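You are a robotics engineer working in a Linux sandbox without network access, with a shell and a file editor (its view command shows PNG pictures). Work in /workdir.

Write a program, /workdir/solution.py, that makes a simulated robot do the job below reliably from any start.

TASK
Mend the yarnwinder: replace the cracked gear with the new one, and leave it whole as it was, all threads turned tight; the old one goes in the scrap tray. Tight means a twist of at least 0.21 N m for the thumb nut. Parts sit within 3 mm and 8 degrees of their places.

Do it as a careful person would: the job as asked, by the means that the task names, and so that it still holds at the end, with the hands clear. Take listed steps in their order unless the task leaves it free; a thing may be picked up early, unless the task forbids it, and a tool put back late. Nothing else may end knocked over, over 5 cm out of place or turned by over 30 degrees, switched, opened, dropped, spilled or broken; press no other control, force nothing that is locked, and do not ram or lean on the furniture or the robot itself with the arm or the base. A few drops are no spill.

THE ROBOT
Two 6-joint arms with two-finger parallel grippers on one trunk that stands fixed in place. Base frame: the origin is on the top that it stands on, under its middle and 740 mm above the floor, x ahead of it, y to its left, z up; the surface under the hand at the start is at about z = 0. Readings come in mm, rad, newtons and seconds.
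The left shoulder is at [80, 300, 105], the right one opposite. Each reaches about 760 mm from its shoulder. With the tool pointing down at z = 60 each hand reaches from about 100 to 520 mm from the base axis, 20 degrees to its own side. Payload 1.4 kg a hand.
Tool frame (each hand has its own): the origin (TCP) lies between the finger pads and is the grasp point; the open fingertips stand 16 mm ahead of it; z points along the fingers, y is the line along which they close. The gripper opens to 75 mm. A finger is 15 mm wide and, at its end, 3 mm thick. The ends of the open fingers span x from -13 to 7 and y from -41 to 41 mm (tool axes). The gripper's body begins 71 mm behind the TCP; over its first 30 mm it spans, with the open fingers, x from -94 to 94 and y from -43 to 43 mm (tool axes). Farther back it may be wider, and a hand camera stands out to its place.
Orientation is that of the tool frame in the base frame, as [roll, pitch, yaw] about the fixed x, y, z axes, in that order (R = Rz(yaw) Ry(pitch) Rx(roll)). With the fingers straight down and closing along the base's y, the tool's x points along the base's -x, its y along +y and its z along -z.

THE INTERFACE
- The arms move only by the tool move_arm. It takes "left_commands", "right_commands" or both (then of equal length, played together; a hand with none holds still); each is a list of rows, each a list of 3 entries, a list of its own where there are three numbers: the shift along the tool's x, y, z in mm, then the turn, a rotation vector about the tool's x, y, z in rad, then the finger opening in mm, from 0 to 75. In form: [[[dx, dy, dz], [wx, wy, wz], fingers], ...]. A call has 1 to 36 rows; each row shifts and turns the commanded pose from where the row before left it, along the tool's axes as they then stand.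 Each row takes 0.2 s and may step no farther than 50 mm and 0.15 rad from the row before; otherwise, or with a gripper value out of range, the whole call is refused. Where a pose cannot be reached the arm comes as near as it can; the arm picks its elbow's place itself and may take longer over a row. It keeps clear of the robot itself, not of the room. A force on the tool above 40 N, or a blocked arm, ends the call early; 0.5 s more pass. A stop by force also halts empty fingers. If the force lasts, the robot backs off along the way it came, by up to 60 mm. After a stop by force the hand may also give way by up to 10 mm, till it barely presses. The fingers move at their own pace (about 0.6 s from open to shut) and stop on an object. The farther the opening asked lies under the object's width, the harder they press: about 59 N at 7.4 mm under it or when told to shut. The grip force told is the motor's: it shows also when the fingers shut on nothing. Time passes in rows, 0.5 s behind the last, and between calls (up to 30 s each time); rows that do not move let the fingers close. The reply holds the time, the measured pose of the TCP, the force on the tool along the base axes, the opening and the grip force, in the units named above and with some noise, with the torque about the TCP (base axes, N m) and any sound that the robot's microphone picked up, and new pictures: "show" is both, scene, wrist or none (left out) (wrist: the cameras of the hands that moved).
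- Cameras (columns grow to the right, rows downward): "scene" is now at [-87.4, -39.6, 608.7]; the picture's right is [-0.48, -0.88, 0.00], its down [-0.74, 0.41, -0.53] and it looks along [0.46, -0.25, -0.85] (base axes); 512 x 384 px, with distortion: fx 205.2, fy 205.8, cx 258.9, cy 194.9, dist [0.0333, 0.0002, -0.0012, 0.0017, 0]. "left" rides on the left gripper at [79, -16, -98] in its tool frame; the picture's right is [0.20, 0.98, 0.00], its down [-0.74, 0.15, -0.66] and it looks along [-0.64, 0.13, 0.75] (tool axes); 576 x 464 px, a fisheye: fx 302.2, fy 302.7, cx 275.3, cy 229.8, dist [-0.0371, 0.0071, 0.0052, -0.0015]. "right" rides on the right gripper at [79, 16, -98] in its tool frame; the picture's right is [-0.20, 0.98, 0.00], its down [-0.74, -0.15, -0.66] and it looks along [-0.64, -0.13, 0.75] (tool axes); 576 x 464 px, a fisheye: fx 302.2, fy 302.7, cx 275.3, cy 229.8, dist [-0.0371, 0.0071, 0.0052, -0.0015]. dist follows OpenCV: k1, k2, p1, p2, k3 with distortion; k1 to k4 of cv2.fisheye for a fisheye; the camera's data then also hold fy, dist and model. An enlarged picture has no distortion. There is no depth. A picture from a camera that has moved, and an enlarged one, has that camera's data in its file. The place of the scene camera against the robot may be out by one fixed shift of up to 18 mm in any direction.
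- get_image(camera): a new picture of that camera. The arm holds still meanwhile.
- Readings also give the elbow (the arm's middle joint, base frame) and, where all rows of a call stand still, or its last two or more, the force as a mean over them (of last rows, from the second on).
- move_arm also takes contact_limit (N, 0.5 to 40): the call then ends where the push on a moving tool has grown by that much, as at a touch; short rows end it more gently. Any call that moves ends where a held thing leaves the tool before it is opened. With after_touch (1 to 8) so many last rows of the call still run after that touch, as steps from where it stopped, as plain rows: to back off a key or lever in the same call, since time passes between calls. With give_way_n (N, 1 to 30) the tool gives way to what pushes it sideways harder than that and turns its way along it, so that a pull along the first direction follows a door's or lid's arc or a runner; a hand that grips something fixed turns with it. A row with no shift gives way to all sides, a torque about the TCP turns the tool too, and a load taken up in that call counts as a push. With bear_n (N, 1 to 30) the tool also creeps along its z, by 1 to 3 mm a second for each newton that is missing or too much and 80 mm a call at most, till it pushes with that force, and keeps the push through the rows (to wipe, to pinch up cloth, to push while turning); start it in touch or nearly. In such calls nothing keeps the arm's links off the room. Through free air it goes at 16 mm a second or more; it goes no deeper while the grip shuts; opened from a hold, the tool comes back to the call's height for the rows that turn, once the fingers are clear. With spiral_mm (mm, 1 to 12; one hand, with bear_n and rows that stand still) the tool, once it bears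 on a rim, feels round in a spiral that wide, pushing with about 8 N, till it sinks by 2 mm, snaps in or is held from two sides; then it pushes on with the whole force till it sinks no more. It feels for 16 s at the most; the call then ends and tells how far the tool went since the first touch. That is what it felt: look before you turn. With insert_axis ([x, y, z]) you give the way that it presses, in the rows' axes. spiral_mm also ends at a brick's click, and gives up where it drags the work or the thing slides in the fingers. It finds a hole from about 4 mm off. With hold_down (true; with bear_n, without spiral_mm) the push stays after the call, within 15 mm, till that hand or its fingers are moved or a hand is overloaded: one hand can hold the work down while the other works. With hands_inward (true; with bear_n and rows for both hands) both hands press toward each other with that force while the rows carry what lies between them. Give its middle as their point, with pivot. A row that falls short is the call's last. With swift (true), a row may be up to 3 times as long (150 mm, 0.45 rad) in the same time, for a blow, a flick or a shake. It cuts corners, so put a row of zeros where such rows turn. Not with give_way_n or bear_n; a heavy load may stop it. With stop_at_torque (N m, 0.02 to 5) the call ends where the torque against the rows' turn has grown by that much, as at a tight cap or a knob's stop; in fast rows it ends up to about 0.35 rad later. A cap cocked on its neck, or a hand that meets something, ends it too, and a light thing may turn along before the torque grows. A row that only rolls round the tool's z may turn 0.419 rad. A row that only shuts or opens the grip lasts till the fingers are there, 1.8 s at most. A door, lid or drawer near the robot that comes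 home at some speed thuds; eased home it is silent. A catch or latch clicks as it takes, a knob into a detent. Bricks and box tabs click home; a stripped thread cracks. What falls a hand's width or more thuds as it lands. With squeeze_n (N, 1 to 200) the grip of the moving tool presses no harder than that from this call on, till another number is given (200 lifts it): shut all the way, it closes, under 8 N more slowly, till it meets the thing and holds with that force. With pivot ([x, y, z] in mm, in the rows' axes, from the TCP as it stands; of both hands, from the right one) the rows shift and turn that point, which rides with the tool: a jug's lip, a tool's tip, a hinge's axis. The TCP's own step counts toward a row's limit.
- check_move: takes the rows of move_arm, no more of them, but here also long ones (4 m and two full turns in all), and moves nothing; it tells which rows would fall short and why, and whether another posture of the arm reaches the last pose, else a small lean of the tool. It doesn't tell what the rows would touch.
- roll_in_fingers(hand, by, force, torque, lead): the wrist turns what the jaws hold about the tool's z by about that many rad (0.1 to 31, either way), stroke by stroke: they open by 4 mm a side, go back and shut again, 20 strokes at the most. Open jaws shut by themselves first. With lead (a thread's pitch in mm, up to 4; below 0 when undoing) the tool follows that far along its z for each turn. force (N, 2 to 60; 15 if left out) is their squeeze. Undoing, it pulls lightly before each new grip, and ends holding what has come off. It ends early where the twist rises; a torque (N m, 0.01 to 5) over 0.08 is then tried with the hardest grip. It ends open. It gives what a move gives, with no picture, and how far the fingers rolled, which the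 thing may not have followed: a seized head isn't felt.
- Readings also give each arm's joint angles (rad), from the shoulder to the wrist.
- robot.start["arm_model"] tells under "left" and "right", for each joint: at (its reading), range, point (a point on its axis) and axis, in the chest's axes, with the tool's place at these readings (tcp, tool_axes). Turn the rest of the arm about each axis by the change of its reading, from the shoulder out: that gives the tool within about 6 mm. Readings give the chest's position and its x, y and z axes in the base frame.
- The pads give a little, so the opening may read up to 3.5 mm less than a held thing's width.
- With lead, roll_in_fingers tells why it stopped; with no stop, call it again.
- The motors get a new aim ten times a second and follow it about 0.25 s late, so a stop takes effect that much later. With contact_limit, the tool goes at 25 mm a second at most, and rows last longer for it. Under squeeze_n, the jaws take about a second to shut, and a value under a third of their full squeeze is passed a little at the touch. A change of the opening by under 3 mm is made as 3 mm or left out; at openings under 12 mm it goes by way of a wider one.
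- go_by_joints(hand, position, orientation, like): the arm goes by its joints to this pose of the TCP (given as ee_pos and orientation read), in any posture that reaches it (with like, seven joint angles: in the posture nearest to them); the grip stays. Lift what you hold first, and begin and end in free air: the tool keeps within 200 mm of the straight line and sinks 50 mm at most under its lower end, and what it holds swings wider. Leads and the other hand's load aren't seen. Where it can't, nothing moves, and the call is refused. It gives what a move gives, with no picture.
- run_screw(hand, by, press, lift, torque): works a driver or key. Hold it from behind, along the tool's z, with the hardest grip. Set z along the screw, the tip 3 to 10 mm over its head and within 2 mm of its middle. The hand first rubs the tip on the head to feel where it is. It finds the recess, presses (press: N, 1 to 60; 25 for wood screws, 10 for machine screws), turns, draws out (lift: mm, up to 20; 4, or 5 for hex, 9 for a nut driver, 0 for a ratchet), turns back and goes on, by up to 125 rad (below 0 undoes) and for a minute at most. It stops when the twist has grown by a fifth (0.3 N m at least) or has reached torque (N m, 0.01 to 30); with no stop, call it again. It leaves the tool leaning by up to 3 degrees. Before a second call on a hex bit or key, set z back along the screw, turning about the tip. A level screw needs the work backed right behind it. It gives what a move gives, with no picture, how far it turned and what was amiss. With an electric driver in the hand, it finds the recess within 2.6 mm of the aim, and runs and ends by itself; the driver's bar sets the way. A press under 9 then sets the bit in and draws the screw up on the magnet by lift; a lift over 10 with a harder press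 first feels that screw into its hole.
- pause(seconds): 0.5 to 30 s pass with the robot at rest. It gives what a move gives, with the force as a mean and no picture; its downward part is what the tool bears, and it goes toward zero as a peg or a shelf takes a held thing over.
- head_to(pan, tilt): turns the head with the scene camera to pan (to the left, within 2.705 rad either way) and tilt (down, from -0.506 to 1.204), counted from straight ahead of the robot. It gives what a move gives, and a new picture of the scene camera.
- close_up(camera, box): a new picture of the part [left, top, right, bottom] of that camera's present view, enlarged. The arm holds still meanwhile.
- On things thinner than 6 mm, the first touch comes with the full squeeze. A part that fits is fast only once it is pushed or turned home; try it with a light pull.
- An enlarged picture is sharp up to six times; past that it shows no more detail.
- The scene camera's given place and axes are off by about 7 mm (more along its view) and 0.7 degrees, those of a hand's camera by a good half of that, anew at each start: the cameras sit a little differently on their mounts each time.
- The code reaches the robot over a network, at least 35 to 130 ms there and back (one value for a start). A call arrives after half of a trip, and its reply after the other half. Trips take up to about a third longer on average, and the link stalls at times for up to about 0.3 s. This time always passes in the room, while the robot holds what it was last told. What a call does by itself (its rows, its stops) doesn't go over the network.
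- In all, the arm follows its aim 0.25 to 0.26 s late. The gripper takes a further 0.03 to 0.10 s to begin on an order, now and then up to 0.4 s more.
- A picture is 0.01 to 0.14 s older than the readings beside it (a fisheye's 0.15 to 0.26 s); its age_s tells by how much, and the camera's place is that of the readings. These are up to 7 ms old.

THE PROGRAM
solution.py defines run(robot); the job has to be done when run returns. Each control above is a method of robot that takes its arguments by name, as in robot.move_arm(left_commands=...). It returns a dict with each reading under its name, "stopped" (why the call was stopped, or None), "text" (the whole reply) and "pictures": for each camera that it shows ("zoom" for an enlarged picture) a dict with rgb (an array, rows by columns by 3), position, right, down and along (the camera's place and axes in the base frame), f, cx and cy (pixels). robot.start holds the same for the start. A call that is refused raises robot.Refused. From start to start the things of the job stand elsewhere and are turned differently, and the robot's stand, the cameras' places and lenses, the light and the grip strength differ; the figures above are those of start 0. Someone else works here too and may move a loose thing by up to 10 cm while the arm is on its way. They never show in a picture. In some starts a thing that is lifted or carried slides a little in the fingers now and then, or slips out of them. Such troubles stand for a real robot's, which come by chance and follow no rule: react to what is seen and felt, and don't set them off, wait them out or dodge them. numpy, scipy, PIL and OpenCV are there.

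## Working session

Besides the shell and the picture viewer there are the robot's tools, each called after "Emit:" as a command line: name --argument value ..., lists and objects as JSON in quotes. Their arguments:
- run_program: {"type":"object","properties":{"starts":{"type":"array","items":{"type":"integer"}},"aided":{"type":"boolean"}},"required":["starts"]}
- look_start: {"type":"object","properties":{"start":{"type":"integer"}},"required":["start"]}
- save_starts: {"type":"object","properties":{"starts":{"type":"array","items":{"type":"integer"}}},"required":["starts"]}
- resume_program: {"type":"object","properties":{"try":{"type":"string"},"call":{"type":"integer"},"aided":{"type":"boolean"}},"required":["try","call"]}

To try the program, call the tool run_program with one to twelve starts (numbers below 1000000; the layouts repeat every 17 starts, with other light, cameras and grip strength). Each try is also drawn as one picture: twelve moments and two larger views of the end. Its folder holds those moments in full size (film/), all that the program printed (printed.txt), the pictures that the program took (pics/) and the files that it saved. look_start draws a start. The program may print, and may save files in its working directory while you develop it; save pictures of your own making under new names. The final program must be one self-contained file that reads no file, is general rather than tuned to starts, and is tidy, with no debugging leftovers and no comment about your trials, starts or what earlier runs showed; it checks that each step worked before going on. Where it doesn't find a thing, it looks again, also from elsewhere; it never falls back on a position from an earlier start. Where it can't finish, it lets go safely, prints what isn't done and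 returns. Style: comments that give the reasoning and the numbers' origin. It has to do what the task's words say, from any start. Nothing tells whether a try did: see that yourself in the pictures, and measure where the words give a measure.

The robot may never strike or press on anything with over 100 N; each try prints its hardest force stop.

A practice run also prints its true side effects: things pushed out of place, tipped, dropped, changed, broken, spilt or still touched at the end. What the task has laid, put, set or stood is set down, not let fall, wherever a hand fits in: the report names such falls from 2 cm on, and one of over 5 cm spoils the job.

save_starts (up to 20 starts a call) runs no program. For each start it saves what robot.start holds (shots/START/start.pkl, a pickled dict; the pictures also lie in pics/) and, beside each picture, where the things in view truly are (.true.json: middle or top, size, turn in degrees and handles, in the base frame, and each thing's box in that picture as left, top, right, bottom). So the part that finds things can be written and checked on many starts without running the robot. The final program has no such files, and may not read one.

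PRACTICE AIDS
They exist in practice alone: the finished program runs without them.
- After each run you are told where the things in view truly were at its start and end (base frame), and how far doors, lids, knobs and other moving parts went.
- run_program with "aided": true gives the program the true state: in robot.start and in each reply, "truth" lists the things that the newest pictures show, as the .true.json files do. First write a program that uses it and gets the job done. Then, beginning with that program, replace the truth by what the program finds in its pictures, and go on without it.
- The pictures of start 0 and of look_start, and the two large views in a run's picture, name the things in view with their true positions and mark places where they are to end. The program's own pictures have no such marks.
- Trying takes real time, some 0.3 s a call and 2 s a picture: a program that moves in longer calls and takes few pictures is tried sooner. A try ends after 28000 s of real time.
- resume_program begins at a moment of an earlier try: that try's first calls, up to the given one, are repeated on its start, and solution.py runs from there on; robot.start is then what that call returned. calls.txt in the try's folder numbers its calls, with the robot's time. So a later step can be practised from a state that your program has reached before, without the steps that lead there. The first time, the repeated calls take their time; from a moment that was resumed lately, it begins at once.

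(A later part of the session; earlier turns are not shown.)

```bash
cd /workdir; cat src/g_bench.py
```

```text
# ---------------------------------------------------------------- what stands where

FULL_TURN = 2 * np.pi
LEANS = np.array([0, 10, 20, 30, 40]) * DEG
TOOTH = {NUT: FULL_TURN / 16, OLD_GEAR: FULL_TURN / 24, NEW_GEAR: FULL_TURN / 24, DOUBLE: FULL_TURN / 20}
# Where else a fallen part can be taken, as (x, z, width): across something round, and by the faces of its wheel.
KNOBS = {OLD_GEAR: [(0, 44, 24)], NEW_GEAR: [(0, 44, 24)], DOUBLE: [(0, 5, 33)], CONE: [(0, 58, 32.5)], CRANK: [(-40.3, 26, 15.8)]}
RIMS = {OLD_GEAR: (24, 5, 10), NEW_GEAR: (24, 5, 10), DOUBLE: (22, 17, 10), CONE: (27, 1.7, 3.4)}
HEAD_TURNS = [(-0.5, 1.0), (0.1, 1.0), (0.7, 1.0), (-1.1, 1.0), (0.0, 0.6)]


class Lost(Trouble):
    """A thing is not in the fingers, or not where it was."""

    def __init__(self, thing, text):
        super().__init__("the %s %s" % (thing.name, text))
        thing.lost = True


class Part(Thing):
    """A part of the winder. The fingertips take it `low` above its foot, across `width`. It meets the winder
    when its foot is down at `entry`. A part that is not round belongs on its seat one way only."""

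    def __init__(self, name, shape, seat, width, low, entry, squeeze=22):
        super().__init__(name, shape, seat)
        self.seat, self.low, self.entry = seat, low, entry
        self.handle = self.usual = (0, low, width)  # where it is being taken, as (x, z, width)
        self.squeeze, self.seated, self.scrapped, self.spot = squeeze, True, False, None
        self.trail = []  # poses that it has been carried through, which help to find the way back
        self.round = shape not in (BAR, CRANK)

    @property
    def width(self):
        return self.handle[2]

    @property
    def wide(self):
        """The opening for taking it."""
        return self.width + (11 if self.shape is NUT else 26 if self.by_rim else 16)

    @property
    def by_rim(self):
        return self.handle == RIMS.get(self.shape)

    def grasp(self, yaw, lean=0.0):
        """The tool's pose in the part's frame. A leaning fingertip's corner hangs lower; coming from the side or
        from below, the fingertips have to reach past the part's middle."""
        height = self.low + 5.8 * (abs(np.sin(lean)) if np.cos(lean) > 0 else 1)
        return hand_pose((0, 0, height), yaw, lean) @ pose((2.5 * (self.shape is NUT), 0, 4 * (abs(np.sin(lean)) > 0.7)))

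    def grasps(self, leans=LEANS):
        # The bar is taken across; turned by more than 30 degrees, a finger would come down on the crank's arm.
        yaws = {BAR: YAWS[9::18], CRANK: YAWS[np.abs(np.sin(YAWS)) < 0.51]}.get(self.shape, YAWS)
        return self.roomy([self.grasp(yaw, lean) for lean in leans for yaw in yaws])

    def roomy(self, grasps):
        """Those of the grasps in which the open hand is clear of the part itself."""
        grasps, points = np.array(grasps), hand_skin(self.wide)
        return grasps[clearance(grasps, points[points[:, 2] < 5], [Thing("", self.shape, np.eye(4))]) > 3]

    def handles(self):
        """Makes each place where the fallen part can be taken its handle in turn, and gives the grasps there."""
        leans = np.arange(-180, 180, 10) * DEG
        self.handle = self.usual
        yield self.grasps(leans)
        for x, z, width in KNOBS.get(self.shape, ()):
            self.handle = x, z, width
            yield self.roomy([hand_pose((x, 0, z), yaw, lean) @ pose((0, 0, 4)) for lean in leans for yaw in YAWS])
        if self.shape in RIMS:
            x, z, _ = self.handle = RIMS[self.shape]
            # The fingers may come at a slant: shutting, they turn the wheel square to them.
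            yield self.roomy([upright(yaw=yaw) @ pose((x + 7, 0, z), (0, slant * DEG, 0)) @ hand_pose((0, 0, -7), side * 90 * DEG)
                              for yaw in YAWS for slant in (65, 90, 115) for side in (1, -1)])
        self.handle = self.usual

    def tumbles(self):
        """Ways to lie after a short fall; about the vertical they may be turned any way."""
        if self.shape is BAR:
            turns = [(0, 0), (6, 0), (-6, 0), (15, 0), (-15, 0), (0, 20), (0, -20), (0, 45), (0, -45), (0, 90)]
        elif self.round:
            turns = [(tilt, 0) for tilt in ((0, 20, 45, 90) if self.shape in STUBBY else (0, 14, 28, 42, 70, 100, 120, 140, 160))]
        else:
            turns = [(0, 0), (20, 0), (-20, 0), (0, 20), (0, -20), (0, 45), (0, -45), (0, -140)]
            turns += [(side * tilt, 0) for side in (1, -1) for tilt in (45, 80, 100)]
        return [pose(turn=np.array([*turn, 0]) * DEG) @ pose((0, 0, -self.shape.height / 2)) for turn in turns]

    def lookalikes(self):
        """Its pose, and those that a single view could take for it: upended, on either end, or on its side."""
        if self.shape not in STUBBY:
            return [self.pose]
        middle = STUBBY[self.shape] * UP
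        point, over = carry(self.pose, middle), pose(turn=(np.pi, 0, 0))
        poses = [self.pose @ pose(middle) @ over, pose(point), pose(point) @ over]
        poses += [upright(*point, yaw * DEG) @ pose(turn=(np.pi / 2, 0, 0)) for yaw in range(0, 360, 24)]
        return [self.pose] + [T @ pose(-middle) for T in poses]

    def wrong_end(self, picture, T):
        """From 0 to 1: how badly the end that faces the camera matches. The mouth of a bore is darker than its rim
        by 0.6 or more; the cap has none at its top."""
        facing = unit(inv(T)[:3, 3] - STUBBY.get(self.shape, 0) * UP)[2]
        if self.shape not in STUBBY or abs(facing) < 0.2:
            return 0.0
        dark = np.clip(picture.darkness(T @ pose((facing > 0) * self.shape.height * UP)) / 0.6, 0, 1)
        return dark if facing > 0 and self.shape is CAP else 1 - dark

    def at_rest(self, T):
        """T, set level if it is as good as standing on the table, and else raised out of the table."""
        if T[2, 3] < 4 + 3 * (self.shape is NUT) and tilt_of(T) < (2 if self.shape is BAR else 7) * DEG:
            return level(T)
        return raised(T, max(0, -carry(T, self.shape.corners)[:, 2].min()))

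    def alike(self, T):
        """The poses that are as good as T."""
        return np.array([T @ upright(yaw=a * DEG) for a in range(0, 360, 30 if self.round else 360)])

    def fills(self, opening):
        return 0.6 * self.width - 1 < opening < self.width + 5

    def over_seat(self, T):
        return np.linalg.norm((T - self.seat)[:2, 3]) < 12 and tilt_of(T) < 20 * DEG

    def rise(self, T):
        """How far the part has to rise from T to be clear."""
        return max(5, self.entry + 9 - T[2, 3]) if self.over_seat(T) else np.clip(100 - T[2, 3], 15, 40)


class Bench:
    """Keeps track of all things. Its frame is the base frame, shifted so that the winder stands where the head's
    camera first shows it; every camera is then set right by the winder."""

    def __init__(self, robot):
        self.robot = robot
        self.arms = [Arm(robot, side) for side in ("right", "left")]
        self.fixed = [Thing("stand", STAND, np.eye(4))]
        self.parts, self.tray, self.leaflet = {}, None, None
        self.head_read, self.head_error = np.eye(4), np.eye(4)

    def lay_out(self, W):
        """Sets up the whole winder at W. The parts are listed in the order in which they come off."""
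        self.base = Thing("winder", BASE, W)
        self.pinion = Thing("cone pinion", PINION, W @ upright(0, PINION_Y, 20))
        self.fixed[1:] = [self.base, self.pinion]
        for name, shape, y, z, *handling in (
                ("yarn cone", CONE, PINION_Y, 70, 37, 25, 84),
                ("axle cap", CAP, GEAR_Y, 85, 22, 2.5, 94, 45),
                ("crank", CRANK, GEAR_Y, 70, 30, 2, 94),
                ("left nut", NUT, STUD_Y, 66.8, 29.5, 5, 86),
                ("right nut", NUT, -STUD_Y, 66.8, 29.5, 5, 86),
                ("bridge bar", BAR, 0, 56, 42, 2, 94, 30),
                ("double gear", DOUBLE, 0, 20, 19.6, 24, 72),
                ("cracked gear", OLD_GEAR, GEAR_Y, 20, 24, 28, 94)):
            self.parts[name] = Part(name, shape, W @ upright(0, y, z), *handling)

    def things(self, *but):
        """All that stands about."""
        but += tuple(arm.held for arm in self.arms)
        return [t for t in self.fixed + [self.tray] + list(self.parts.values()) if t and t not in but]

    def other(self, arm):
        return self.arms[arm is self.arms[0]]

    def loose(self):
        """What stands free on the table."""
        return [t for t in self.things(*self.fixed) if t.pose[2, 3] < 2 and not t.lost]

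    def seated(self, *shapes):
        return [p for p in self.parts.values() if p.seated and p.shape in shapes]

    # ------------------------------------------------------------ looking at things whose place is known

    def calibrate(self, arm):
        """Finds where the camera sits on the hand, from the fingers."""
        if not arm.calibrated:
            pictures, hand = [arm.picture(), arm.picture([150, 110, 400, 330])], arm.hand_shapes()
            fit = Fit(pictures, hand[:2], hand[2:], inv(arm.mount), spread(3.5, 0.2)).search().refine()
            if fit.quality > 0.6:
                arm.mount, arm.calibrated = arm.mount @ inv(fit.motion()), True
        return arm.calibrated

    def view(self, arm, things):
        """Things as (shape, pose in the frame of the hand's camera)."""
        if arm.held:
            arm.held.pose = arm.tool @ arm.hold
        camera = inv(arm.tool @ arm.mount)
        return [(t.shape, camera @ t.pose) for t in things]

    def cover(self, arm, but):
        """All that may hide something from the hand's camera."""
        things = [t for t in self.things() + [arm.held] if t and t not in but and t.shape is not STAND and not t.lost]
        return self.view(arm, things) + arm.hand_shapes()

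    def pictures(self, arm, thing=None):
        """A picture from the hand, and an enlarged one of the thing."""
        pictures = [arm.picture()]
        if thing:
            (shape, T), = self.view(arm, [thing])
            pictures.append(arm.picture(pictures[0].box_round(carry(T, shape.corners), 25, 70, 140)))
        return pictures

    def sight(self, arm, pictures):
        """Learns from the winder, if it shows, where the hand truly is."""
        tool, doubt = arm.tool, arm.drift.doubt(arm.q, arm.travel)
        if arm.held and arm.held.shape is BAR and arm.held.over_seat(tool @ arm.hold):
            return False  # the bar hides all but one edge, which would mislead
        group = [self.base] + (self.seated(BAR) if arm.drift.seen else self.seated(BAR, NUT, CONE, CAP))
        camera = inv(tool @ arm.mount)
        fit = Fit(pictures, self.view(arm, group), self.cover(arm, group), camera @ pose(tool[:3, 3]), 2 * doubt + spread(0.7, 0.2))
        fit.search().refine()
        if fit.quality < 0.6 or fit.length < 50 or fit.surprise() > 5:
            return False
        # The drift is told what the edges alone say; few edges leave some directions wide open.
        noise = np.linalg.inv(fit.information + np.linalg.inv(spread(300, 60)))
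        error = gap(inv(fit.motion() @ camera) @ inv(arm.mount), arm.read)
        arm.drift.add(arm.q, arm.travel, error - (noise @ fit.pull - fit.step), noise)
        return True

    def locate(self, arm, pictures, thing, doubt):
        """Fits a thing's pose to the pictures; doubt is about its foot, in its own axes or, held, in the tool's.
        Gives the share of its outline that was found, or 0 if that is too little."""
        group = self.view(arm, [thing])
        about = arm.tool @ pose((0, 0, 10)) if arm.held is thing else thing.pose
        if thing.shape in TOOTH:
            axis = about[:3, :3].T @ thing.pose[:3, 2]
            lever = np.r_[np.cross(axis, about[:3, :3].T @ (about - thing.pose)[:3, 3]), axis]
            doubt = doubt + np.outer(lever, lever) * (TOOTH[thing.shape] / 3) ** 2
        fit = Fit(pictures, group, self.cover(arm, [thing]), inv(arm.tool @ arm.mount) @ about, doubt).search().refine()
        found = fit.quality > thing.shape.plain and fit.length > 12
        if found:
            thing.pose = about @ pose(fit.step[:3], fit.step[3:]) @ inv(about) @ thing.pose
            thing.doubt = np.linalg.inv(fit.information + np.linalg.inv(doubt))
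            if arm.held is thing:
                arm.hold = inv(arm.tool) @ thing.pose
        return fit.quality * found

    def look(self, arm, thing=None, doubt=None, close=False):
        """Whether the hand's camera shows the thing, or with none given the winder."""
        pictures = self.pictures(arm, thing if close else None)
        sighted = self.sight(arm, pictures)
        return self.locate(arm, pictures, thing, doubt) if thing else sighted

    def check_hold(self, arm):
        part = arm.held
        if part and ("left the tool" in arm.reply["text"] or not part.fills(arm.width)):
            part.pose, arm.held = arm.tool @ arm.hold, None
            raise Lost(part, "slipped out of the fingers")

    def look_at_held(self, arm, close=True):
        """Whether the part shows in the fingers. It can only have slid along them or tipped between them."""
        self.check_hold(arm)
        pictures, hold = self.pictures(arm, arm.held if close else None), arm.hold
        self.sight(arm, pictures)
        if self.locate(arm, pictures, arm.held, spread((1, 0.7, 1), (1, 2, 1.5))):
            return True
        for tip in (0, 30, -30, 60, -60, 90, -90):
            arm.hold = pose((0, 0, 10), (0, tip * DEG, 0)) @ pose((0, 0, -10)) @ hold
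            if self.locate(arm, pictures, arm.held, spread((4, 1, 5), (2, 14, 4))):
                return True
        arm.hold = hold
        return False

    def need_held(self, arm):
        if not self.look_at_held(arm):
            raise Trouble("the %s does not show in the fingers as it should" % arm.held.name)

    # ------------------------------------------------------------ searching with the cameras where they are

    def steadfast(self):
        """What cannot have been moved, as (shape, pose)."""
        return [(t.shape, t.pose) for t in self.things(*self.loose()) if t.shape is not STAND and not t.lost]

    def head_eye(self):
        picture = snap(self.robot, "scene")
        if Arm.length(picture.read, self.head_read) > 2:
            # The head has turned, and its error with it.
            group = [self.base] + self.seated(BAR, CONE)
            eye = Eye(self.robot, "scene", picture, picture.read @ self.head_error, [])
            quality, W = eye.fit(relative(group, self.base.pose), self.base.pose, spread(10, 0.8),
                                 relative(self.things(*group), self.base.pose))
            if quality > 0.6:
                self.head_error = inv(picture.read) @ self.base.pose @ inv(W) @ eye.camera
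            self.head_read = picture.read
        hiding = self.steadfast() + [arm.limbs() for arm in self.arms] + [(STAND, np.eye(4))]
        hiding += [(arm.held.shape, arm.tool @ arm.hold) for arm in self.arms if arm.held]
        return Eye(self.robot, "scene", picture, picture.read @ self.head_error, hiding)

    def hand_eye(self, arm):
        picture = arm.picture()
        self.sight(arm, [picture])
        camera = arm.tool @ arm.mount
        hiding = [(shape, camera @ T) for shape, T in arm.hand_shapes() + self.view(arm, [arm.held] if arm.held else [])]
        hiding += self.steadfast() + [self.other(arm).limbs(), (STAND, np.eye(4))]
        return Eye(self.robot, arm.side, picture, camera, hiding)

    def spot_thing(self, eye, thing, reach=np.inf, flat=True):
        """Looks for a thing within reach of where it was: flat on the free table, or else lying anyhow on anything."""
        points = TABLE[np.linalg.norm((TABLE - thing.pose[:3, 3])[:, :2], axis=1) < reach]
        # Seen flatter than 24 degrees, the table's places run together with what is far behind them.
        points = points[unit(eye.camera[:3, 3] - points)[:, 2] > 0.4]
        points = thinned(points, 14 if thing.shape in (TRAY, BAR) else 7)
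        if flat:
            points = points[clearance(standing(points), np.array([2 * UP]), self.things(thing)) > 6]
        if not len(points):
            return False
        # Neither a fall nor a shove turns the long bar far.
        yaws = yaw_of(thing.pose) + np.array(range(-30, 31, 6) if thing.shape is BAR else range(0, 360, 15 if flat else 30)) * DEG
        if flat:
            # The tray is nearly square, so it is tried both ways.
            rests = [np.eye(4), upright(yaw=90 * DEG)] if thing.shape is TRAY else [np.eye(4)]
            guesses = [(rests, standing(points, yaws[:{TRAY: 6, BAR: None, CRANK: None}.get(thing.shape, 1)]))]
        else:
            points = eye.tinged(thing.shape, points)
            below = [(t.shape, t.pose) for t in self.things(thing) if t.shape not in (STAND, LEAFLET) and not t.lost]
            guesses = [([rest], lowered(standing(points, yaws), carry(rest, thing.shape.skin), below)) for rest in thing.tumbles()]
        T = eye.find(thing.shape, guesses, [(t.shape, t.pose) for t in self.loose() if t is not thing], flat)
        if T is not None:
            thing.pose = T
        return T is not None

    def review(self, eye):
        """Whether a loose thing has been moved; that may be by up to 100 mm. What is hidden is taken to have stayed."""
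        moved = False
        for thing in self.loose():
            before = thing.pose
            if not eye.shows_in_place(thing) and self.spot_thing(eye, thing, 125):
                if np.linalg.norm((thing.pose - before)[:2, 3]) > 15:
                    moved = True
                else:
                    thing.pose = before
        return moved

    def find_winder(self):
        self.lay_out(np.eye(4))
        group = [self.base] + self.seated(BAR, NUT, CONE, CAP, CRANK)
        for turn in [None] + HEAD_TURNS:
            if turn:
                self.robot.head_to(pan=turn[0], tilt=turn[1])
            picture = snap(self.robot, "scene")
            eye = Eye(self.robot, "scene", picture, picture.read, [])
            W = eye.find_winder(relative(group, np.eye(4)), relative(self.things(*group), np.eye(4)))
            if W is not None:
                self.lay_out(level(W))
                self.head_read, self.head_error = picture.read, inv(picture.read) @ level(W) @ inv(W) @ picture.read
                return
        self.parts.clear()
        raise Trouble("the yarnwinder is nowhere to be seen")

    def find_leaflet(self):
        if not self.leaflet and (T := self.head_eye().find_leaflet()) is not None:
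            self.leaflet = Thing("leaflet", LEAFLET, T)
            self.fixed.append(self.leaflet)
        return bool(self.leaflet)


def relative(things, T):
    """Things as (shape, pose in the frame T); the robot's stand is left out, as the head's camera sits on it."""
    return [(t.shape, inv(T) @ t.pose) for t in things if t.shape is not STAND]
```

```bash
cd /workdir; cat src/c_fit.py src/d_parts.py src/e_arm.py
```

```text
# ---------------------------------------------------------------- fitting shapes to pictures

BLURS = (1.3, 2.0, 3.0, 4.5, 7.0)


def spread(shift, turn):
    """Covariance of a pose from its standard deviations (mm and degrees; one number or three)."""
    return np.diag(np.r_[np.ones(3) * shift, np.ones(3) * turn * DEG] ** 2 + np.r_[[1e-6] * 3, [1e-10] * 3])


class Fit:
    """Moves a rigid group of things until its outline lies on the edges in pictures from one viewpoint.

    group and others are lists of (shape, pose in the camera's frame). The unknown is a step about the
    frame `about` (in the camera's frame too) whose prior has the covariance `doubt`.
    """

    def __init__(self, pictures, group, others, about, doubt, creases=False):
        self.pictures, self.group, self.others = pictures, group, others
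        self.about, self.doubt, self.creases = about, doubt, creases
        self.step = np.zeros(6)
        self.information, self.pull = np.zeros((6, 6)), np.zeros(6)
        self.quality, self.length = 0.0, 0.0

    def motion(self, step=None):
        step = self.step if step is None else step
        return self.about @ pose(step[:3], step[3:]) @ inv(self.about)

    def outlines(self, picture, most):
        things = [(shape, self.motion() @ T) for shape, T in self.group] + self.others
        lines = [(Outline(picture, things, k, self.creases, most), T) for k, (_, T) in enumerate(self.group)]
        return [(line, T) for line, T in lines if len(line.point) > 1]

    def search(self, count=500):
        """Draws steps from the prior, then ever nearer to the best ones, and tries them on ever sharper edges."""
        rng = np.random.default_rng(0)
        root = np.linalg.cholesky(self.doubt)
        steps, width = 1.2 * rng.standard_normal((2 * count, 6)) @ root.T, 1.0
        steps[0] = 0
        while True:
            lines = self.outlines(self.pictures[0], 120 // len(self.group) + 40)
            if not lines:
                return self
            weight = sum(line.weight.sum() for line, _ in lines)
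            # How far, in pixels, this round's steps scatter the edges.
            scatter = width * np.sqrt(sum(line.weight @ line.shift(self.motion() @ T, self.motion(self.step + d) @ T) ** 2
                                          for line, T in lines for d in root.T) / weight)
            blur = BLURS[min(np.searchsorted(BLURS, scatter / 4), len(BLURS) - 1)]
            motions = self.about @ poses_of(steps) @ inv(self.about)
            score = sum(line.agreement(motions @ T, blur, self.motion() @ T) for line, T in lines) / weight
            best = steps[np.argsort(0.003 * (np.linalg.solve(root, steps.T) ** 2).sum(0) - score)[:count // 25]]
            self.step = best[0]
            if scatter < 2.5:
                return self
            width *= 0.45
            steps = np.vstack([best, np.repeat(best, 25, 0) + width * rng.standard_normal((25 * len(best), 6)) @ root.T])

    def refine(self, reaches=(7, 5, 4, 3, 3)):
        """Robust least squares; reaches are the search ranges in pixels of the first picture."""
        prior = np.linalg.inv(self.doubt)
        for reach in reaches:
            lines = []
            for picture in self.pictures:
                wide = reach * max(1.0, picture.f[0] / self.pictures[0].f[0]) ** 0.75
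                for line, T in self.outlines(picture, 500):
                    line.match(self.motion() @ T, wide)
                    lines.append((line, T, wide))
            if not lines:
                self.quality = self.length = 0.0
                return self
            scale = np.concatenate([line.scale for line, _, _ in lines])
            weight = np.concatenate([line.weight for line, _, _ in lines])
            found = np.concatenate([line.found for line, _, _ in lines])
            outward = np.concatenate([line.outward for line, _, _ in lines])
            outlier = np.concatenate([np.full(len(line.scale), wide / 2.5) for line, _, wide in lines])
            # An edge is good to 0.4 px and the model to 0.2 mm; errors are alike over some five points.
            variance = 5 * (0.4 ** 2 + (0.2 * scale) ** 2)

            def misfit(step):
                motion = self.motion(step)
                return np.concatenate([line.misfit(motion @ T) for line, T, _ in lines])

            for _ in range(3):
                r = misfit(self.step)
                J = np.array([(misfit(self.step + d) - r) / d.sum() for d in np.diag([1e-2] * 3 + [1e-4] * 3)])
                w = weight * found / variance / (1 + (r / outlier) ** 2) ** 2
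                # Blur and the model also make a whole outline some 0.3 mm too wide or narrow, which tells nothing.
                swell = 0.3 * scale * outward
                Jw = J * w - np.outer(J @ (w * swell), w * swell) / (1 + w @ swell ** 2)
                self.information = Jw @ J.T
                self.pull = self.information @ self.step - Jw @ r
                self.step = np.linalg.solve(self.information + prior, self.pull)
            good = weight * found * (np.abs(misfit(self.step)) < np.maximum(1.2, 0.7 * scale))
            self.length, self.quality = good.sum(), good.sum() / weight.sum()
        return self

    def surprise(self):
        """The step's size in standard deviations of the prior."""
        return np.sqrt(self.step @ np.linalg.solve(self.doubt, self.step))


# ---------------------------------------------------------------- the winder and the hand

def finger(side):
    """One finger in the tool frame, shut; sections (z, near x, far x, inner y, near and far outer y)."""
    sections = [(15.2, 6.6, -5, 0, 2.7, 2), (-10.3, 6.3, -27.4, 0.5, 7.4, 4), (-54.4, 6.6, -48, 4, 25.5, 10)]
    a, b, c = ([(near, side * inner, z), (far, side * inner, z), (near, side * thick, z), (far, side * thin, z)]
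               for z, near, far, inner, thick, thin in sections)
    return Shape([(np.array(a + b), "finger", 1), (np.array(b + c), "finger", 0.5)], spacing=1.0)


FINGERS = {1: finger(1), -1: finger(-1)}
PALM = Shape([(block(-70, 14, -45, 45, -90, -48), "finger", 0)])
# The body as the task gives it, the slab that carries the fingers, the camera, and the wrist on its roll axis.
BODY = np.vstack([skin(block(-94, 94, -43, 43, -101, -71), 14), skin(block(-85, 10, -43, 43, -71, -55), 10),
                  skin(block(60, 105, -40, 40, -135, -90), 20), skin(turned([(45, -100), (45, -230)], -44, 0, 12), 25)])


def hand_skin(opening):
    return np.vstack([BODY] + [FINGERS[s].skin + (0, s * opening / 2, 0) for s in (1, -1)])


def wheel(material, count, root, z, phase=0.0):
    """A gear wheel of module 3, 10 mm thick from z up. Its teeth are pointed at both ends."""
    full, end = [(-0.5, 2.2), (3.4, 1.9), (6.2, 0.75)], [(-0.5, 1.2), (3.4, 0.8), (6.1, 0.15)]
    sections = [(root + r, w, z + h) for outline, heights in ((full, (1.4, 8.6)), (end, (0, 10)))
                for r, w in outline for h in heights]
    return [(piece, material, 1) for piece in [turned([(root, z), (root, z + 10)], sides=48)] + teeth(count, sections, phase)]


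def shaft(material, radius, z):
    """A round hub from z up, and on it the hexagon of 16 mm that drives the crank or the cone."""
    return [(turned([(radius, z), (radius, 48.7), (radius - 1.2, 50)]), material, 1),
            (turned([(9.24, 50), (9.24, 62), (7.5, 64)], sides=6, phase=30 * DEG), material, 0.5)]


def big_gear(material):
    return Shape(wheel(material, 24, 32.3, 0) + shaft(material, 12, 10),
                 bulk=[turned([(38.5, 0), (38.5, 10)]), turned([(12, 10), (12, 50)]), turned([(9.3, 50), (9.3, 64)])])


# Each part stands on its foot at z = 0. In the winder's frame the bar runs along y and the crank points along -x.
STUD_Y, GEAR_Y, PINION_Y = 125.0, 52.0, -45.4
PLATE = block(-52, 52, -150, 150, -0.4, 18, 1.75)
PINS = ([turned([(9, 18), (9, 56)], 0, y) for y in (STUD_Y, -STUD_Y)]
        + [turned([(3.9, foot), (3.9, top - 1.6), (2.9, top)], 0, y, 16)
           for y, foot, top in ((STUD_Y, 56, 86), (-STUD_Y, 56, 86), (GEAR_Y, 18, 94), (0, 18, 67.3))])
YARN_GUIDE = [turned([(1.5, 18), (1.5, 105)], 45, -86.7, 8),
              carry(pose((45, -86.7, 116), (0, 90 * DEG, 0)), turned([(11, -1.5), (11, 1.5)], sides=12))]
BASE = Shape([(PLATE, "beech", 1)]
             + [(turned([(3.8, 18), (3.8, 18.6), (2.3, 19.8)], x, y, 16), "steel", 1) for x in (38, -38) for y in (135, -135)]
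             + [(turned([(9.1, 18), (9.1, 18.5)], 0, y), "brass", 0) for y in (GEAR_Y, 0)]
             + [(piece, "steel", 0.3) for piece in PINS] + [(piece, "steel", 0) for piece in YARN_GUIDE],
             bulk=[PLATE] + PINS + YARN_GUIDE)
BAR = Shape([(block(-21, 21, -143, 143, 0, 11, 0.4), "walnut", 1)],
            [(0, y, r) for y, r in ((STUD_Y, 4.7), (GEAR_Y, 12.8), (0, 4.7), (PINION_Y, 11), (-STUD_Y, 4.7))])
FLUTE = [(r - bevel, w, z) for r, w in ((14.8, 0.4), (13.5, 2.7)) for bevel, z in ((0.6, 5), (0, 5.6), (0, 14.4), (0.6, 15))]
NUT = Shape([(piece, "brass", 1) for piece in teeth(16, FLUTE)]
            + [(turned([(13.5, 5), (13.5, 15)]), "brass", 0), (turned([(9, 0), (9, 5)]), "brass", 0.5)],
            bulk=[turned([(9, 0), (9, 5)]), turned([(14.8, 5), (14.8, 15)])], spacing=1.2)
CONE = Shape([(turned([(40, 0), (40, 3.4)], sides=48), "green", 1), (turned([(20.5, 3.4), (14.5, 82.3), (12.5, 84.3)]), "green", 1)])
CAP = Shape([(turned([(10.9, 0), (10.9, 11.8), (8.4, 14.6)]), "black", 1)], spacing=1.2)
# These two have much the same outline however they lie; this is the height of that outline's middle.
STUBBY = {NUT: 10, CAP: 7.3}
CRANK = Shape([(turned([(15, 0), (15, 14)]), "red", 1), (block(-47.6, 0, -7.6, 7.6, 0, 7, 0.6), "red", 1),
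               (turned([(7.9, 7), (7.9, 37.5), (5, 42.4)], -40.3, 0, 24), "knob", 1)])
OLD_GEAR, NEW_GEAR = big_gear("ochre"), big_gear("orange")
DOUBLE = Shape(wheel("blue", 20, 26.2, 12) + [(turned([(9.8, 22), (9.8, 35)]), "blue", 1), (turned([(15, 0), (15, 12)]), "blue", 0)],
               bulk=[turned([(17.4, 0), (17.4, 12)]), turned([(32.4, 12), (32.4, 22)]), turned([(9.8, 22), (9.8, 35)])])
PINION = Shape(wheel("black", 10, 11, 12, 18 * DEG) + shaft("black", 10.1, 0),
               bulk=[turned([(17.3, 12), (17.3, 22)]), turned([(10.1, 0), (10.1, 64)])])
TRAY_FLOOR = 4.0
# The tray is as grey as its own shadow, so its far edges often do not show.
POSTS = [turned([(6.5, 0), (7, 26), (5.5, 28)], x, y, 16) for x, y in ((-58, -68), (58, -68), (58, 68), (-58, 68))]
TRAY = Shape([(np.vstack([POSTS[k - 1], POSTS[k]]), "slate", 1) for k in range(4)]
             + [(block(-58, 58, -68, 68, 0, TRAY_FLOOR), "slate", 0)],
             bulk=[block(-65, 65, -75, 75, 0, TRAY_FLOOR)] + [block(x - 2, x + 2, -75, 75, 0, 28) for x in (-63, 63)]
             + [block(-65, 65, y - 2, y + 2, 0, 28) for y in (-73, 73)], plain=0.48)
LEAFLET = Shape([(block(0, 3, -210, 210, 0, 298), "table", 1)])
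LEAN = pose(turn=(0, 27.5 * DEG, 0))
STAND = Shape([(turned([(55, 0), (55, 600)], 10, 0, 12), "finger", 0)]
              + [(block(28, 100, y - 103, y + 103, 0, 8), "finger", 0) for y in (300, -300)]
              + [(turned([(55, 0), (55, 170)], 65, y, 12), "finger", 0) for y in (300, -300)])


# ---------------------------------------------------------------- one arm

class Chain:
    """An arm's kinematics from robot.start["arm_model"], for many postures at once."""

    def __init__(self, start, side):
        model = start["arm_model"][side]
        chest = pose(start["chest position"])
        chest[:3, :3] = np.array(start["chest axes"]).T
        self.real = np.flatnonzero(np.linalg.norm(model["axis"], axis=1) > 0.5)
        self.zero, self.range = np.array(model["at"])[self.real], np.array(model["range"])[self.real]
        self.point = carry(chest, np.array(model["point"])[self.real])
        self.axis = unit(np.array(model["axis"])[self.real] @ chest[:3, :3].T)
        self.tool = pose(model["tcp"])
        self.tool[:3, :3] = Rotation.from_matrix(np.array(model["tool_axes"]).T).as_matrix()
        self.tool = chest @ self.tool

    def forward(self, q):
        """Tool poses, their Jacobians, and the pose of each link relative to the start."""
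        T = np.tile(np.eye(4), (len(q), 1, 1))
        links, axes, points = [], [], []
        for i, (axis, point) in enumerate(zip(self.axis, self.point)):
            axes.append(T[:, :3, :3] @ axis)
            points.append(T[:, :3, :3] @ point + T[:, :3, 3])
            K, angle = np.cross(np.eye(3), axis), (q[:, i] - self.zero[i])[:, None, None]
            joint = np.tile(np.eye(4), (len(q), 1, 1))
            joint[:, :3, :3] += np.sin(angle) * K + (1 - np.cos(angle)) * (K @ K)
            joint[:, :3, 3] = point - joint[:, :3, :3] @ point
            T = T @ joint
            links.append(T)
        T = T @ self.tool
        axes, points = np.stack(axes, 1), np.stack(points, 1)
        J = np.concatenate([np.cross(axes, T[:, None, :3, 3] - points), axes], 2)
        return T, J.transpose(0, 2, 1), links

    def solve(self, goals):
        """Joint angles for tool poses, and how far (rad) each posture is from its nearest joint limit."""
        goals = np.asarray(goals).reshape(-1, 4, 4)
        q = np.tile(self.zero, (len(goals), 1))
        wrist = goals[:, :3] @ inv(self.tool) @ np.r_[self.point[5], 1] - self.point[0]
        swing = np.arctan2(wrist[:, 1], wrist[:, 0])
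        q[:, 0] = swing * self.axis[0, 2]
        q[:, 5] = wrap(hand_yaw(goals) - swing) * np.sign(self.axis[5, 2])
        lever = np.array([1, 1, 1, 200, 200, 200.0])
        for _ in range(14):
            T, J, links = self.forward(q)
            turn = Rotation.from_matrix(goals[:, :3, :3] @ T[:, :3, :3].transpose(0, 2, 1)).as_rotvec()
            error, J = np.c_[goals[:, :3, 3] - T[:, :3, 3], turn] * lever, J * lever[:, None]
            if np.abs(error).max() < 0.05:
                break
            Jt = J.transpose(0, 2, 1)
            step = np.linalg.solve(Jt @ J + 50 * np.eye(6), Jt @ error[..., None])[..., 0]
            q += step / np.maximum(1, np.abs(step).max(1, keepdims=True) / 0.5)
        room = np.minimum(q - self.range[:, 0], self.range[:, 1] - q)
        # The arm is stretched straight at an elbow reading of 0.25 or so, and is of no use near there.
        room[:, 2] -= 0.4
        # As check_move tells, the robot keeps its wrist, the middle of its hand and its camera so far from the arms' feet.
        feet = self.point[0] * np.array([(1, 1, 0), (1, -1, 0)])
        for points, extent, least in ((links[4] @ np.r_[self.point[4], 1], (0, 0, np.inf), (0, 120)),
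                                      (T @ (-28, 0, -55, 1), (0, 50, 68), 115), (T @ (82, 0, -62, 1), (0, 0, 85), 66)):
            apart = np.maximum(0, np.abs(points[:, None, :3] - feet) - extent)
            room = np.c_[room, (np.linalg.norm(apart, axis=2) - least) / 200]
        return q, np.where(np.abs(error).max(1) < 0.5, room.min(1), -1.0)


class Drift:
    """Learns where the tool truly is, against its reading, from sightings of the winder.

    The error is a Gaussian process over the joint angles: fixed errors of the arm's foot, links and
    joint zeros, a part that bends smoothly with the posture, and play, which fades as the arm travels.
    """

    def __init__(self, chain):
        self.chain = chain
        self.seen, self.errors, self.noise, self.gram = [], [], [], np.zeros((0, 0))

    def _describe(self, q, travel):
        (T,), (J,), links = self.chain.forward(q[None])

        def rigid(link, point, shift, turn):
            R, arm = link[:3, :3], T[:3, 3] - carry(link, point)
            columns = np.block([[R, np.cross(R.T, arm).T], [np.zeros((3, 3)), R]])
            return columns * np.r_[np.ones(3) * shift, np.ones(3) * turn * DEG]

        # The foot's share includes the error of the winder's place as the scene camera gave it.
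        fixed = [rigid(np.eye(4), self.chain.point[0], (14, 14, 3), (0.7, 0.7, 1.0)), J * 2 * DEG]
        fixed += [rigid(link[0], point, 1.0, 0.3) for link, point in zip(links, self.chain.point)]
        return q, travel, np.hstack(fixed), J * DEG

    @staticmethod
    def _kernel(many, one):
        q, travel, fixed, J = (np.array(column) for column in zip(*many))
        apart = (q - one[0]) ** 2
        bend = 1.5 ** 2 * np.exp(-0.5 * apart / 1.2 ** 2) + 0.5 ** 2 * np.exp(-0.5 * apart.sum(1, keepdims=True) / 0.8 ** 2)
        fade = np.exp(-np.abs(travel - one[1]) / 80)[:, None]
        K = fixed @ one[2].T + (J * (bend + 0.08 ** 2 * fade)[:, None]) @ one[3].T
        return (K + fade[..., None] * spread(0.2, 0.05)).reshape(-1, 6)

    def add(self, q, travel, error, noise):
        one = self._describe(q, travel)
        self.seen.append(one)
        self.errors.append(error)
        column = self._kernel(self.seen, one)
        column[-6:] += noise
        self.gram = np.block([[self.gram, column[:-6]], [column.T]])
        self.factor = cho_factor(self.gram)
        self.weights = cho_solve(self.factor, np.concatenate(self.errors))

    def error(self, q, travel):
        if not self.seen:
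            return np.zeros(6)
        return self._kernel(self.seen, self._describe(q, travel)).T @ self.weights

    def doubt(self, q, travel):
        one = self._describe(q, travel)
        own = self._kernel([one], one)
        if not self.seen:
            return own
        k = self._kernel(self.seen, one)
        return own - k.T @ cho_solve(self.factor, k)


def eased(rows):
    """Shares of a way that would take so many rows at full speed, starting and ending gently."""
    count = max(1, int(np.ceil(rows)) + 2 * (rows > 0.5))
    speed = np.minimum(1, np.minimum(np.arange(count) + 0.7, count - 0.5 - np.arange(count)) / 2)
    return np.cumsum(speed) / speed.sum()


class Arm:
    """Moves one hand in true coordinates. The robot does not tell its commanded pose, so that is tracked."""

    def __init__(self, robot, side):
        self.robot, self.side = robot, side
        self.chain = Chain(robot.start, side)
        self.drift = Drift(self.chain)
        self.travel, self.read = 0.0, None
        self.take(robot.start)
        self.command, self.opening = self.read.copy(), 75.0
        self.parked = self.calibrated = False
        self.held, self.hold = None, None  # the part in the fingers, and its pose in the tool frame
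        self.tried = []  # tool poses that the present step has missed or gripped in; another go is better made otherwise
        self.mount = inv(self.read) @ Picture(robot.start["pictures"][side]).read

    def take(self, reply):
        """Keeps the readings of a reply."""
        self.reply = reply
        read = pose(reply[self.side + "_ee_pos"])
        read[:3, :3] = Rotation.from_euler("xyz", reply[self.side + "_orientation"]).as_matrix()
        if self.read is not None:
            self.travel += self.length(read, self.read)
        self.read = read
        self.q = np.array(reply[self.side + "_joint angles"])[self.chain.real]
        self.width = reply[self.side + "_width"]
        self.force = np.array(reply.get(self.side + "_mean force", reply[self.side + "_ft_force"]))
        self.moment = np.array(reply[self.side + "_moment"])

    @staticmethod
    def length(A, B):
        """A distance between poses that counts a turn at a lever of 100 mm."""
        return np.linalg.norm(gap(A, B) * [1, 1, 1, 100, 100, 100])

    def bearing(self, point):
        """The direction of a point from the arm's foot."""
        return np.arctan2(*(point - self.chain.point[0])[1::-1])

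    @property
    def tool(self):
        """Where the tool truly is."""
        return nudged(self.read, self.drift.error(self.q, self.travel))

    def reading_for(self, T):
        """What the arm would read with its tool truly at T."""
        read, travel = T, self.travel + self.length(T, self.tool)
        for _ in range(2):
            read = nudged(T, -self.drift.error(self.chain.solve(read)[0][0], travel))
        return read

    def send(self, commands, rest=2, **options):
        """Plays commanded poses (or a new opening) one a row, then still rows. False if the arm was stopped."""
        commands = list(commands) + [None] * rest
        for i in range(0, len(commands), 36):
            rows, command = [], self.command
            for T in commands[i:i + 36]:
                step = np.eye(4)
                if np.ndim(T):
                    step, command = inv(command) @ T, pose(T[:3, 3], rotvec(T))
                elif T is not None:
                    self.opening = T
                rows.append([step[:3, 3].tolist(), rotvec(step).tolist(), float(self.opening)])
            self.take(self.robot.move_arm(**{self.side + "_commands": rows}, **options))
            self.command = command
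            if self.reply["stopped"] or "out of reach" in self.reply["text"]:
                self.command = self.read.copy()
                return False
        return True

    def glide(self, commands, pace=30.0, **options):
        """Runs to each commanded pose at `pace` mm a row, easing in and out so that no corner is cut."""
        rows = []
        for start, end in zip([self.command] + commands, commands):
            step = gap(end, start)
            # A row may turn by 0.15 rad; 0.11 leaves room for the easing.
            rows += [nudged(start, step * share)
                     for share in eased(max(np.linalg.norm(step[:3]) / pace, np.linalg.norm(step[3:]) / 0.11))]
        return self.send(rows, **options)

    def go(self, poses, pace=30.0, **options):
        """Moves the tool through true poses in free air."""
        done = self.glide([self.reading_for(T) for T in poses], pace, **options)
        # What is left between command and reading is friction, which changes, and sag, which stays.
        self.command = nudged(self.command, 0.6 * gap(self.read, self.command))
        return done

    def offset(self, step):
        """The command for a true step from here; what friction or a touch holds back stays as it is."""
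        goal = self.reading_for(nudged(self.tool, np.r_[step, np.zeros(6 - len(step))]))
        return nudged(self.command, gap(goal, self.reading_for(self.tool)))

    def shift(self, step, pace=10.0, **options):
        return self.glide([self.offset(step)], pace, **options)

    def settle(self, T, within=0.6, tries=4):
        """Corrects the command until the tool lies at T; friction leaves it 1 to 2 mm off at first."""
        for _ in range(tries):
            error = gap(T, self.tool)
            there = np.linalg.norm(error * [1, 1, 0.4, 0, 0, 0]) < within and np.linalg.norm(error[3:]) < 0.8 * DEG
            # Friction alone never holds the hand 3 mm above its command: then it stands on something.
            if there or (self.read - self.command)[2, 3] > 3:
                return
            if not self.shift(error * [0.8, 0.8, 0.8, 0.5, 0.5, 0.5], rest=1):
                return

    def bear(self, force, commands=(), rest=2, **options):
        """Presses straight down with a force while the commands play."""
        self.send(commands, rest, bear_n=force, insert_axis=(-self.tool[2, :3]).tolist(), **options)
        self.command = self.read.copy()

    def grip(self, opening, **options):
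        """A stop on force halts the fingers too, so they are asked again."""
        return any(self.send([opening], rest=2, **options) for _ in range(3))

    def picture(self, box=None):
        return snap(self.robot, self.side, box)

    def limbs(self):
        """The whole arm, rather too thick, as (shape, pose): this is what it may hide from the head's camera."""
        links, tool = self.chain.forward(self.q[None])[2], self.tool
        joints = [carry(link[0], point) + (tool - self.read)[:3, 3] for link, point in zip(links, self.chain.point)]
        ends = [joints[0] * (1, 1, 0), *joints[1:5], carry(tool, (-44, 0, -90))]
        ball = turned([(30, -52), (60, 0), (30, 52)], sides=8)
        pieces = [np.vstack([a + ball, b + ball]) for a, b in zip(ends, ends[1:])]
        pieces += [carry(tool, block(-75, 15, -55, 55, -100, 18)), carry(tool, block(0, 110, -40, 40, -135, -80))]
        return Shape([(piece, "finger", 0) for piece in pieces]), np.eye(4)

    def hand_shapes(self):
        """The fingers and the palm in the hand camera's frame."""
        T = inv(self.mount)
        return [(FINGERS[s], T @ pose((0, s * self.width / 2, 0))) for s in (1, -1)] + [(PALM, T)]


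def snap(robot, camera, box=None):
    if box is None:
        return Picture(robot.get_image(camera=camera)["pictures"][camera])
    return Picture(robot.close_up(camera=camera, box=[int(v) for v in box])["pictures"]["zoom"])


def hand_yaw(T):
    return np.arctan2(-T[..., 0, 1], T[..., 1, 1])


def hand_pose(point, yaw, pitch=0.0):
    """The tool pose with the middle of the fingertips at point, leaning its fingers forward by pitch."""
    return upright(*point, yaw) @ pose(turn=(0, np.pi - pitch, 0)) @ pose((-1, 0, -15.2))
```

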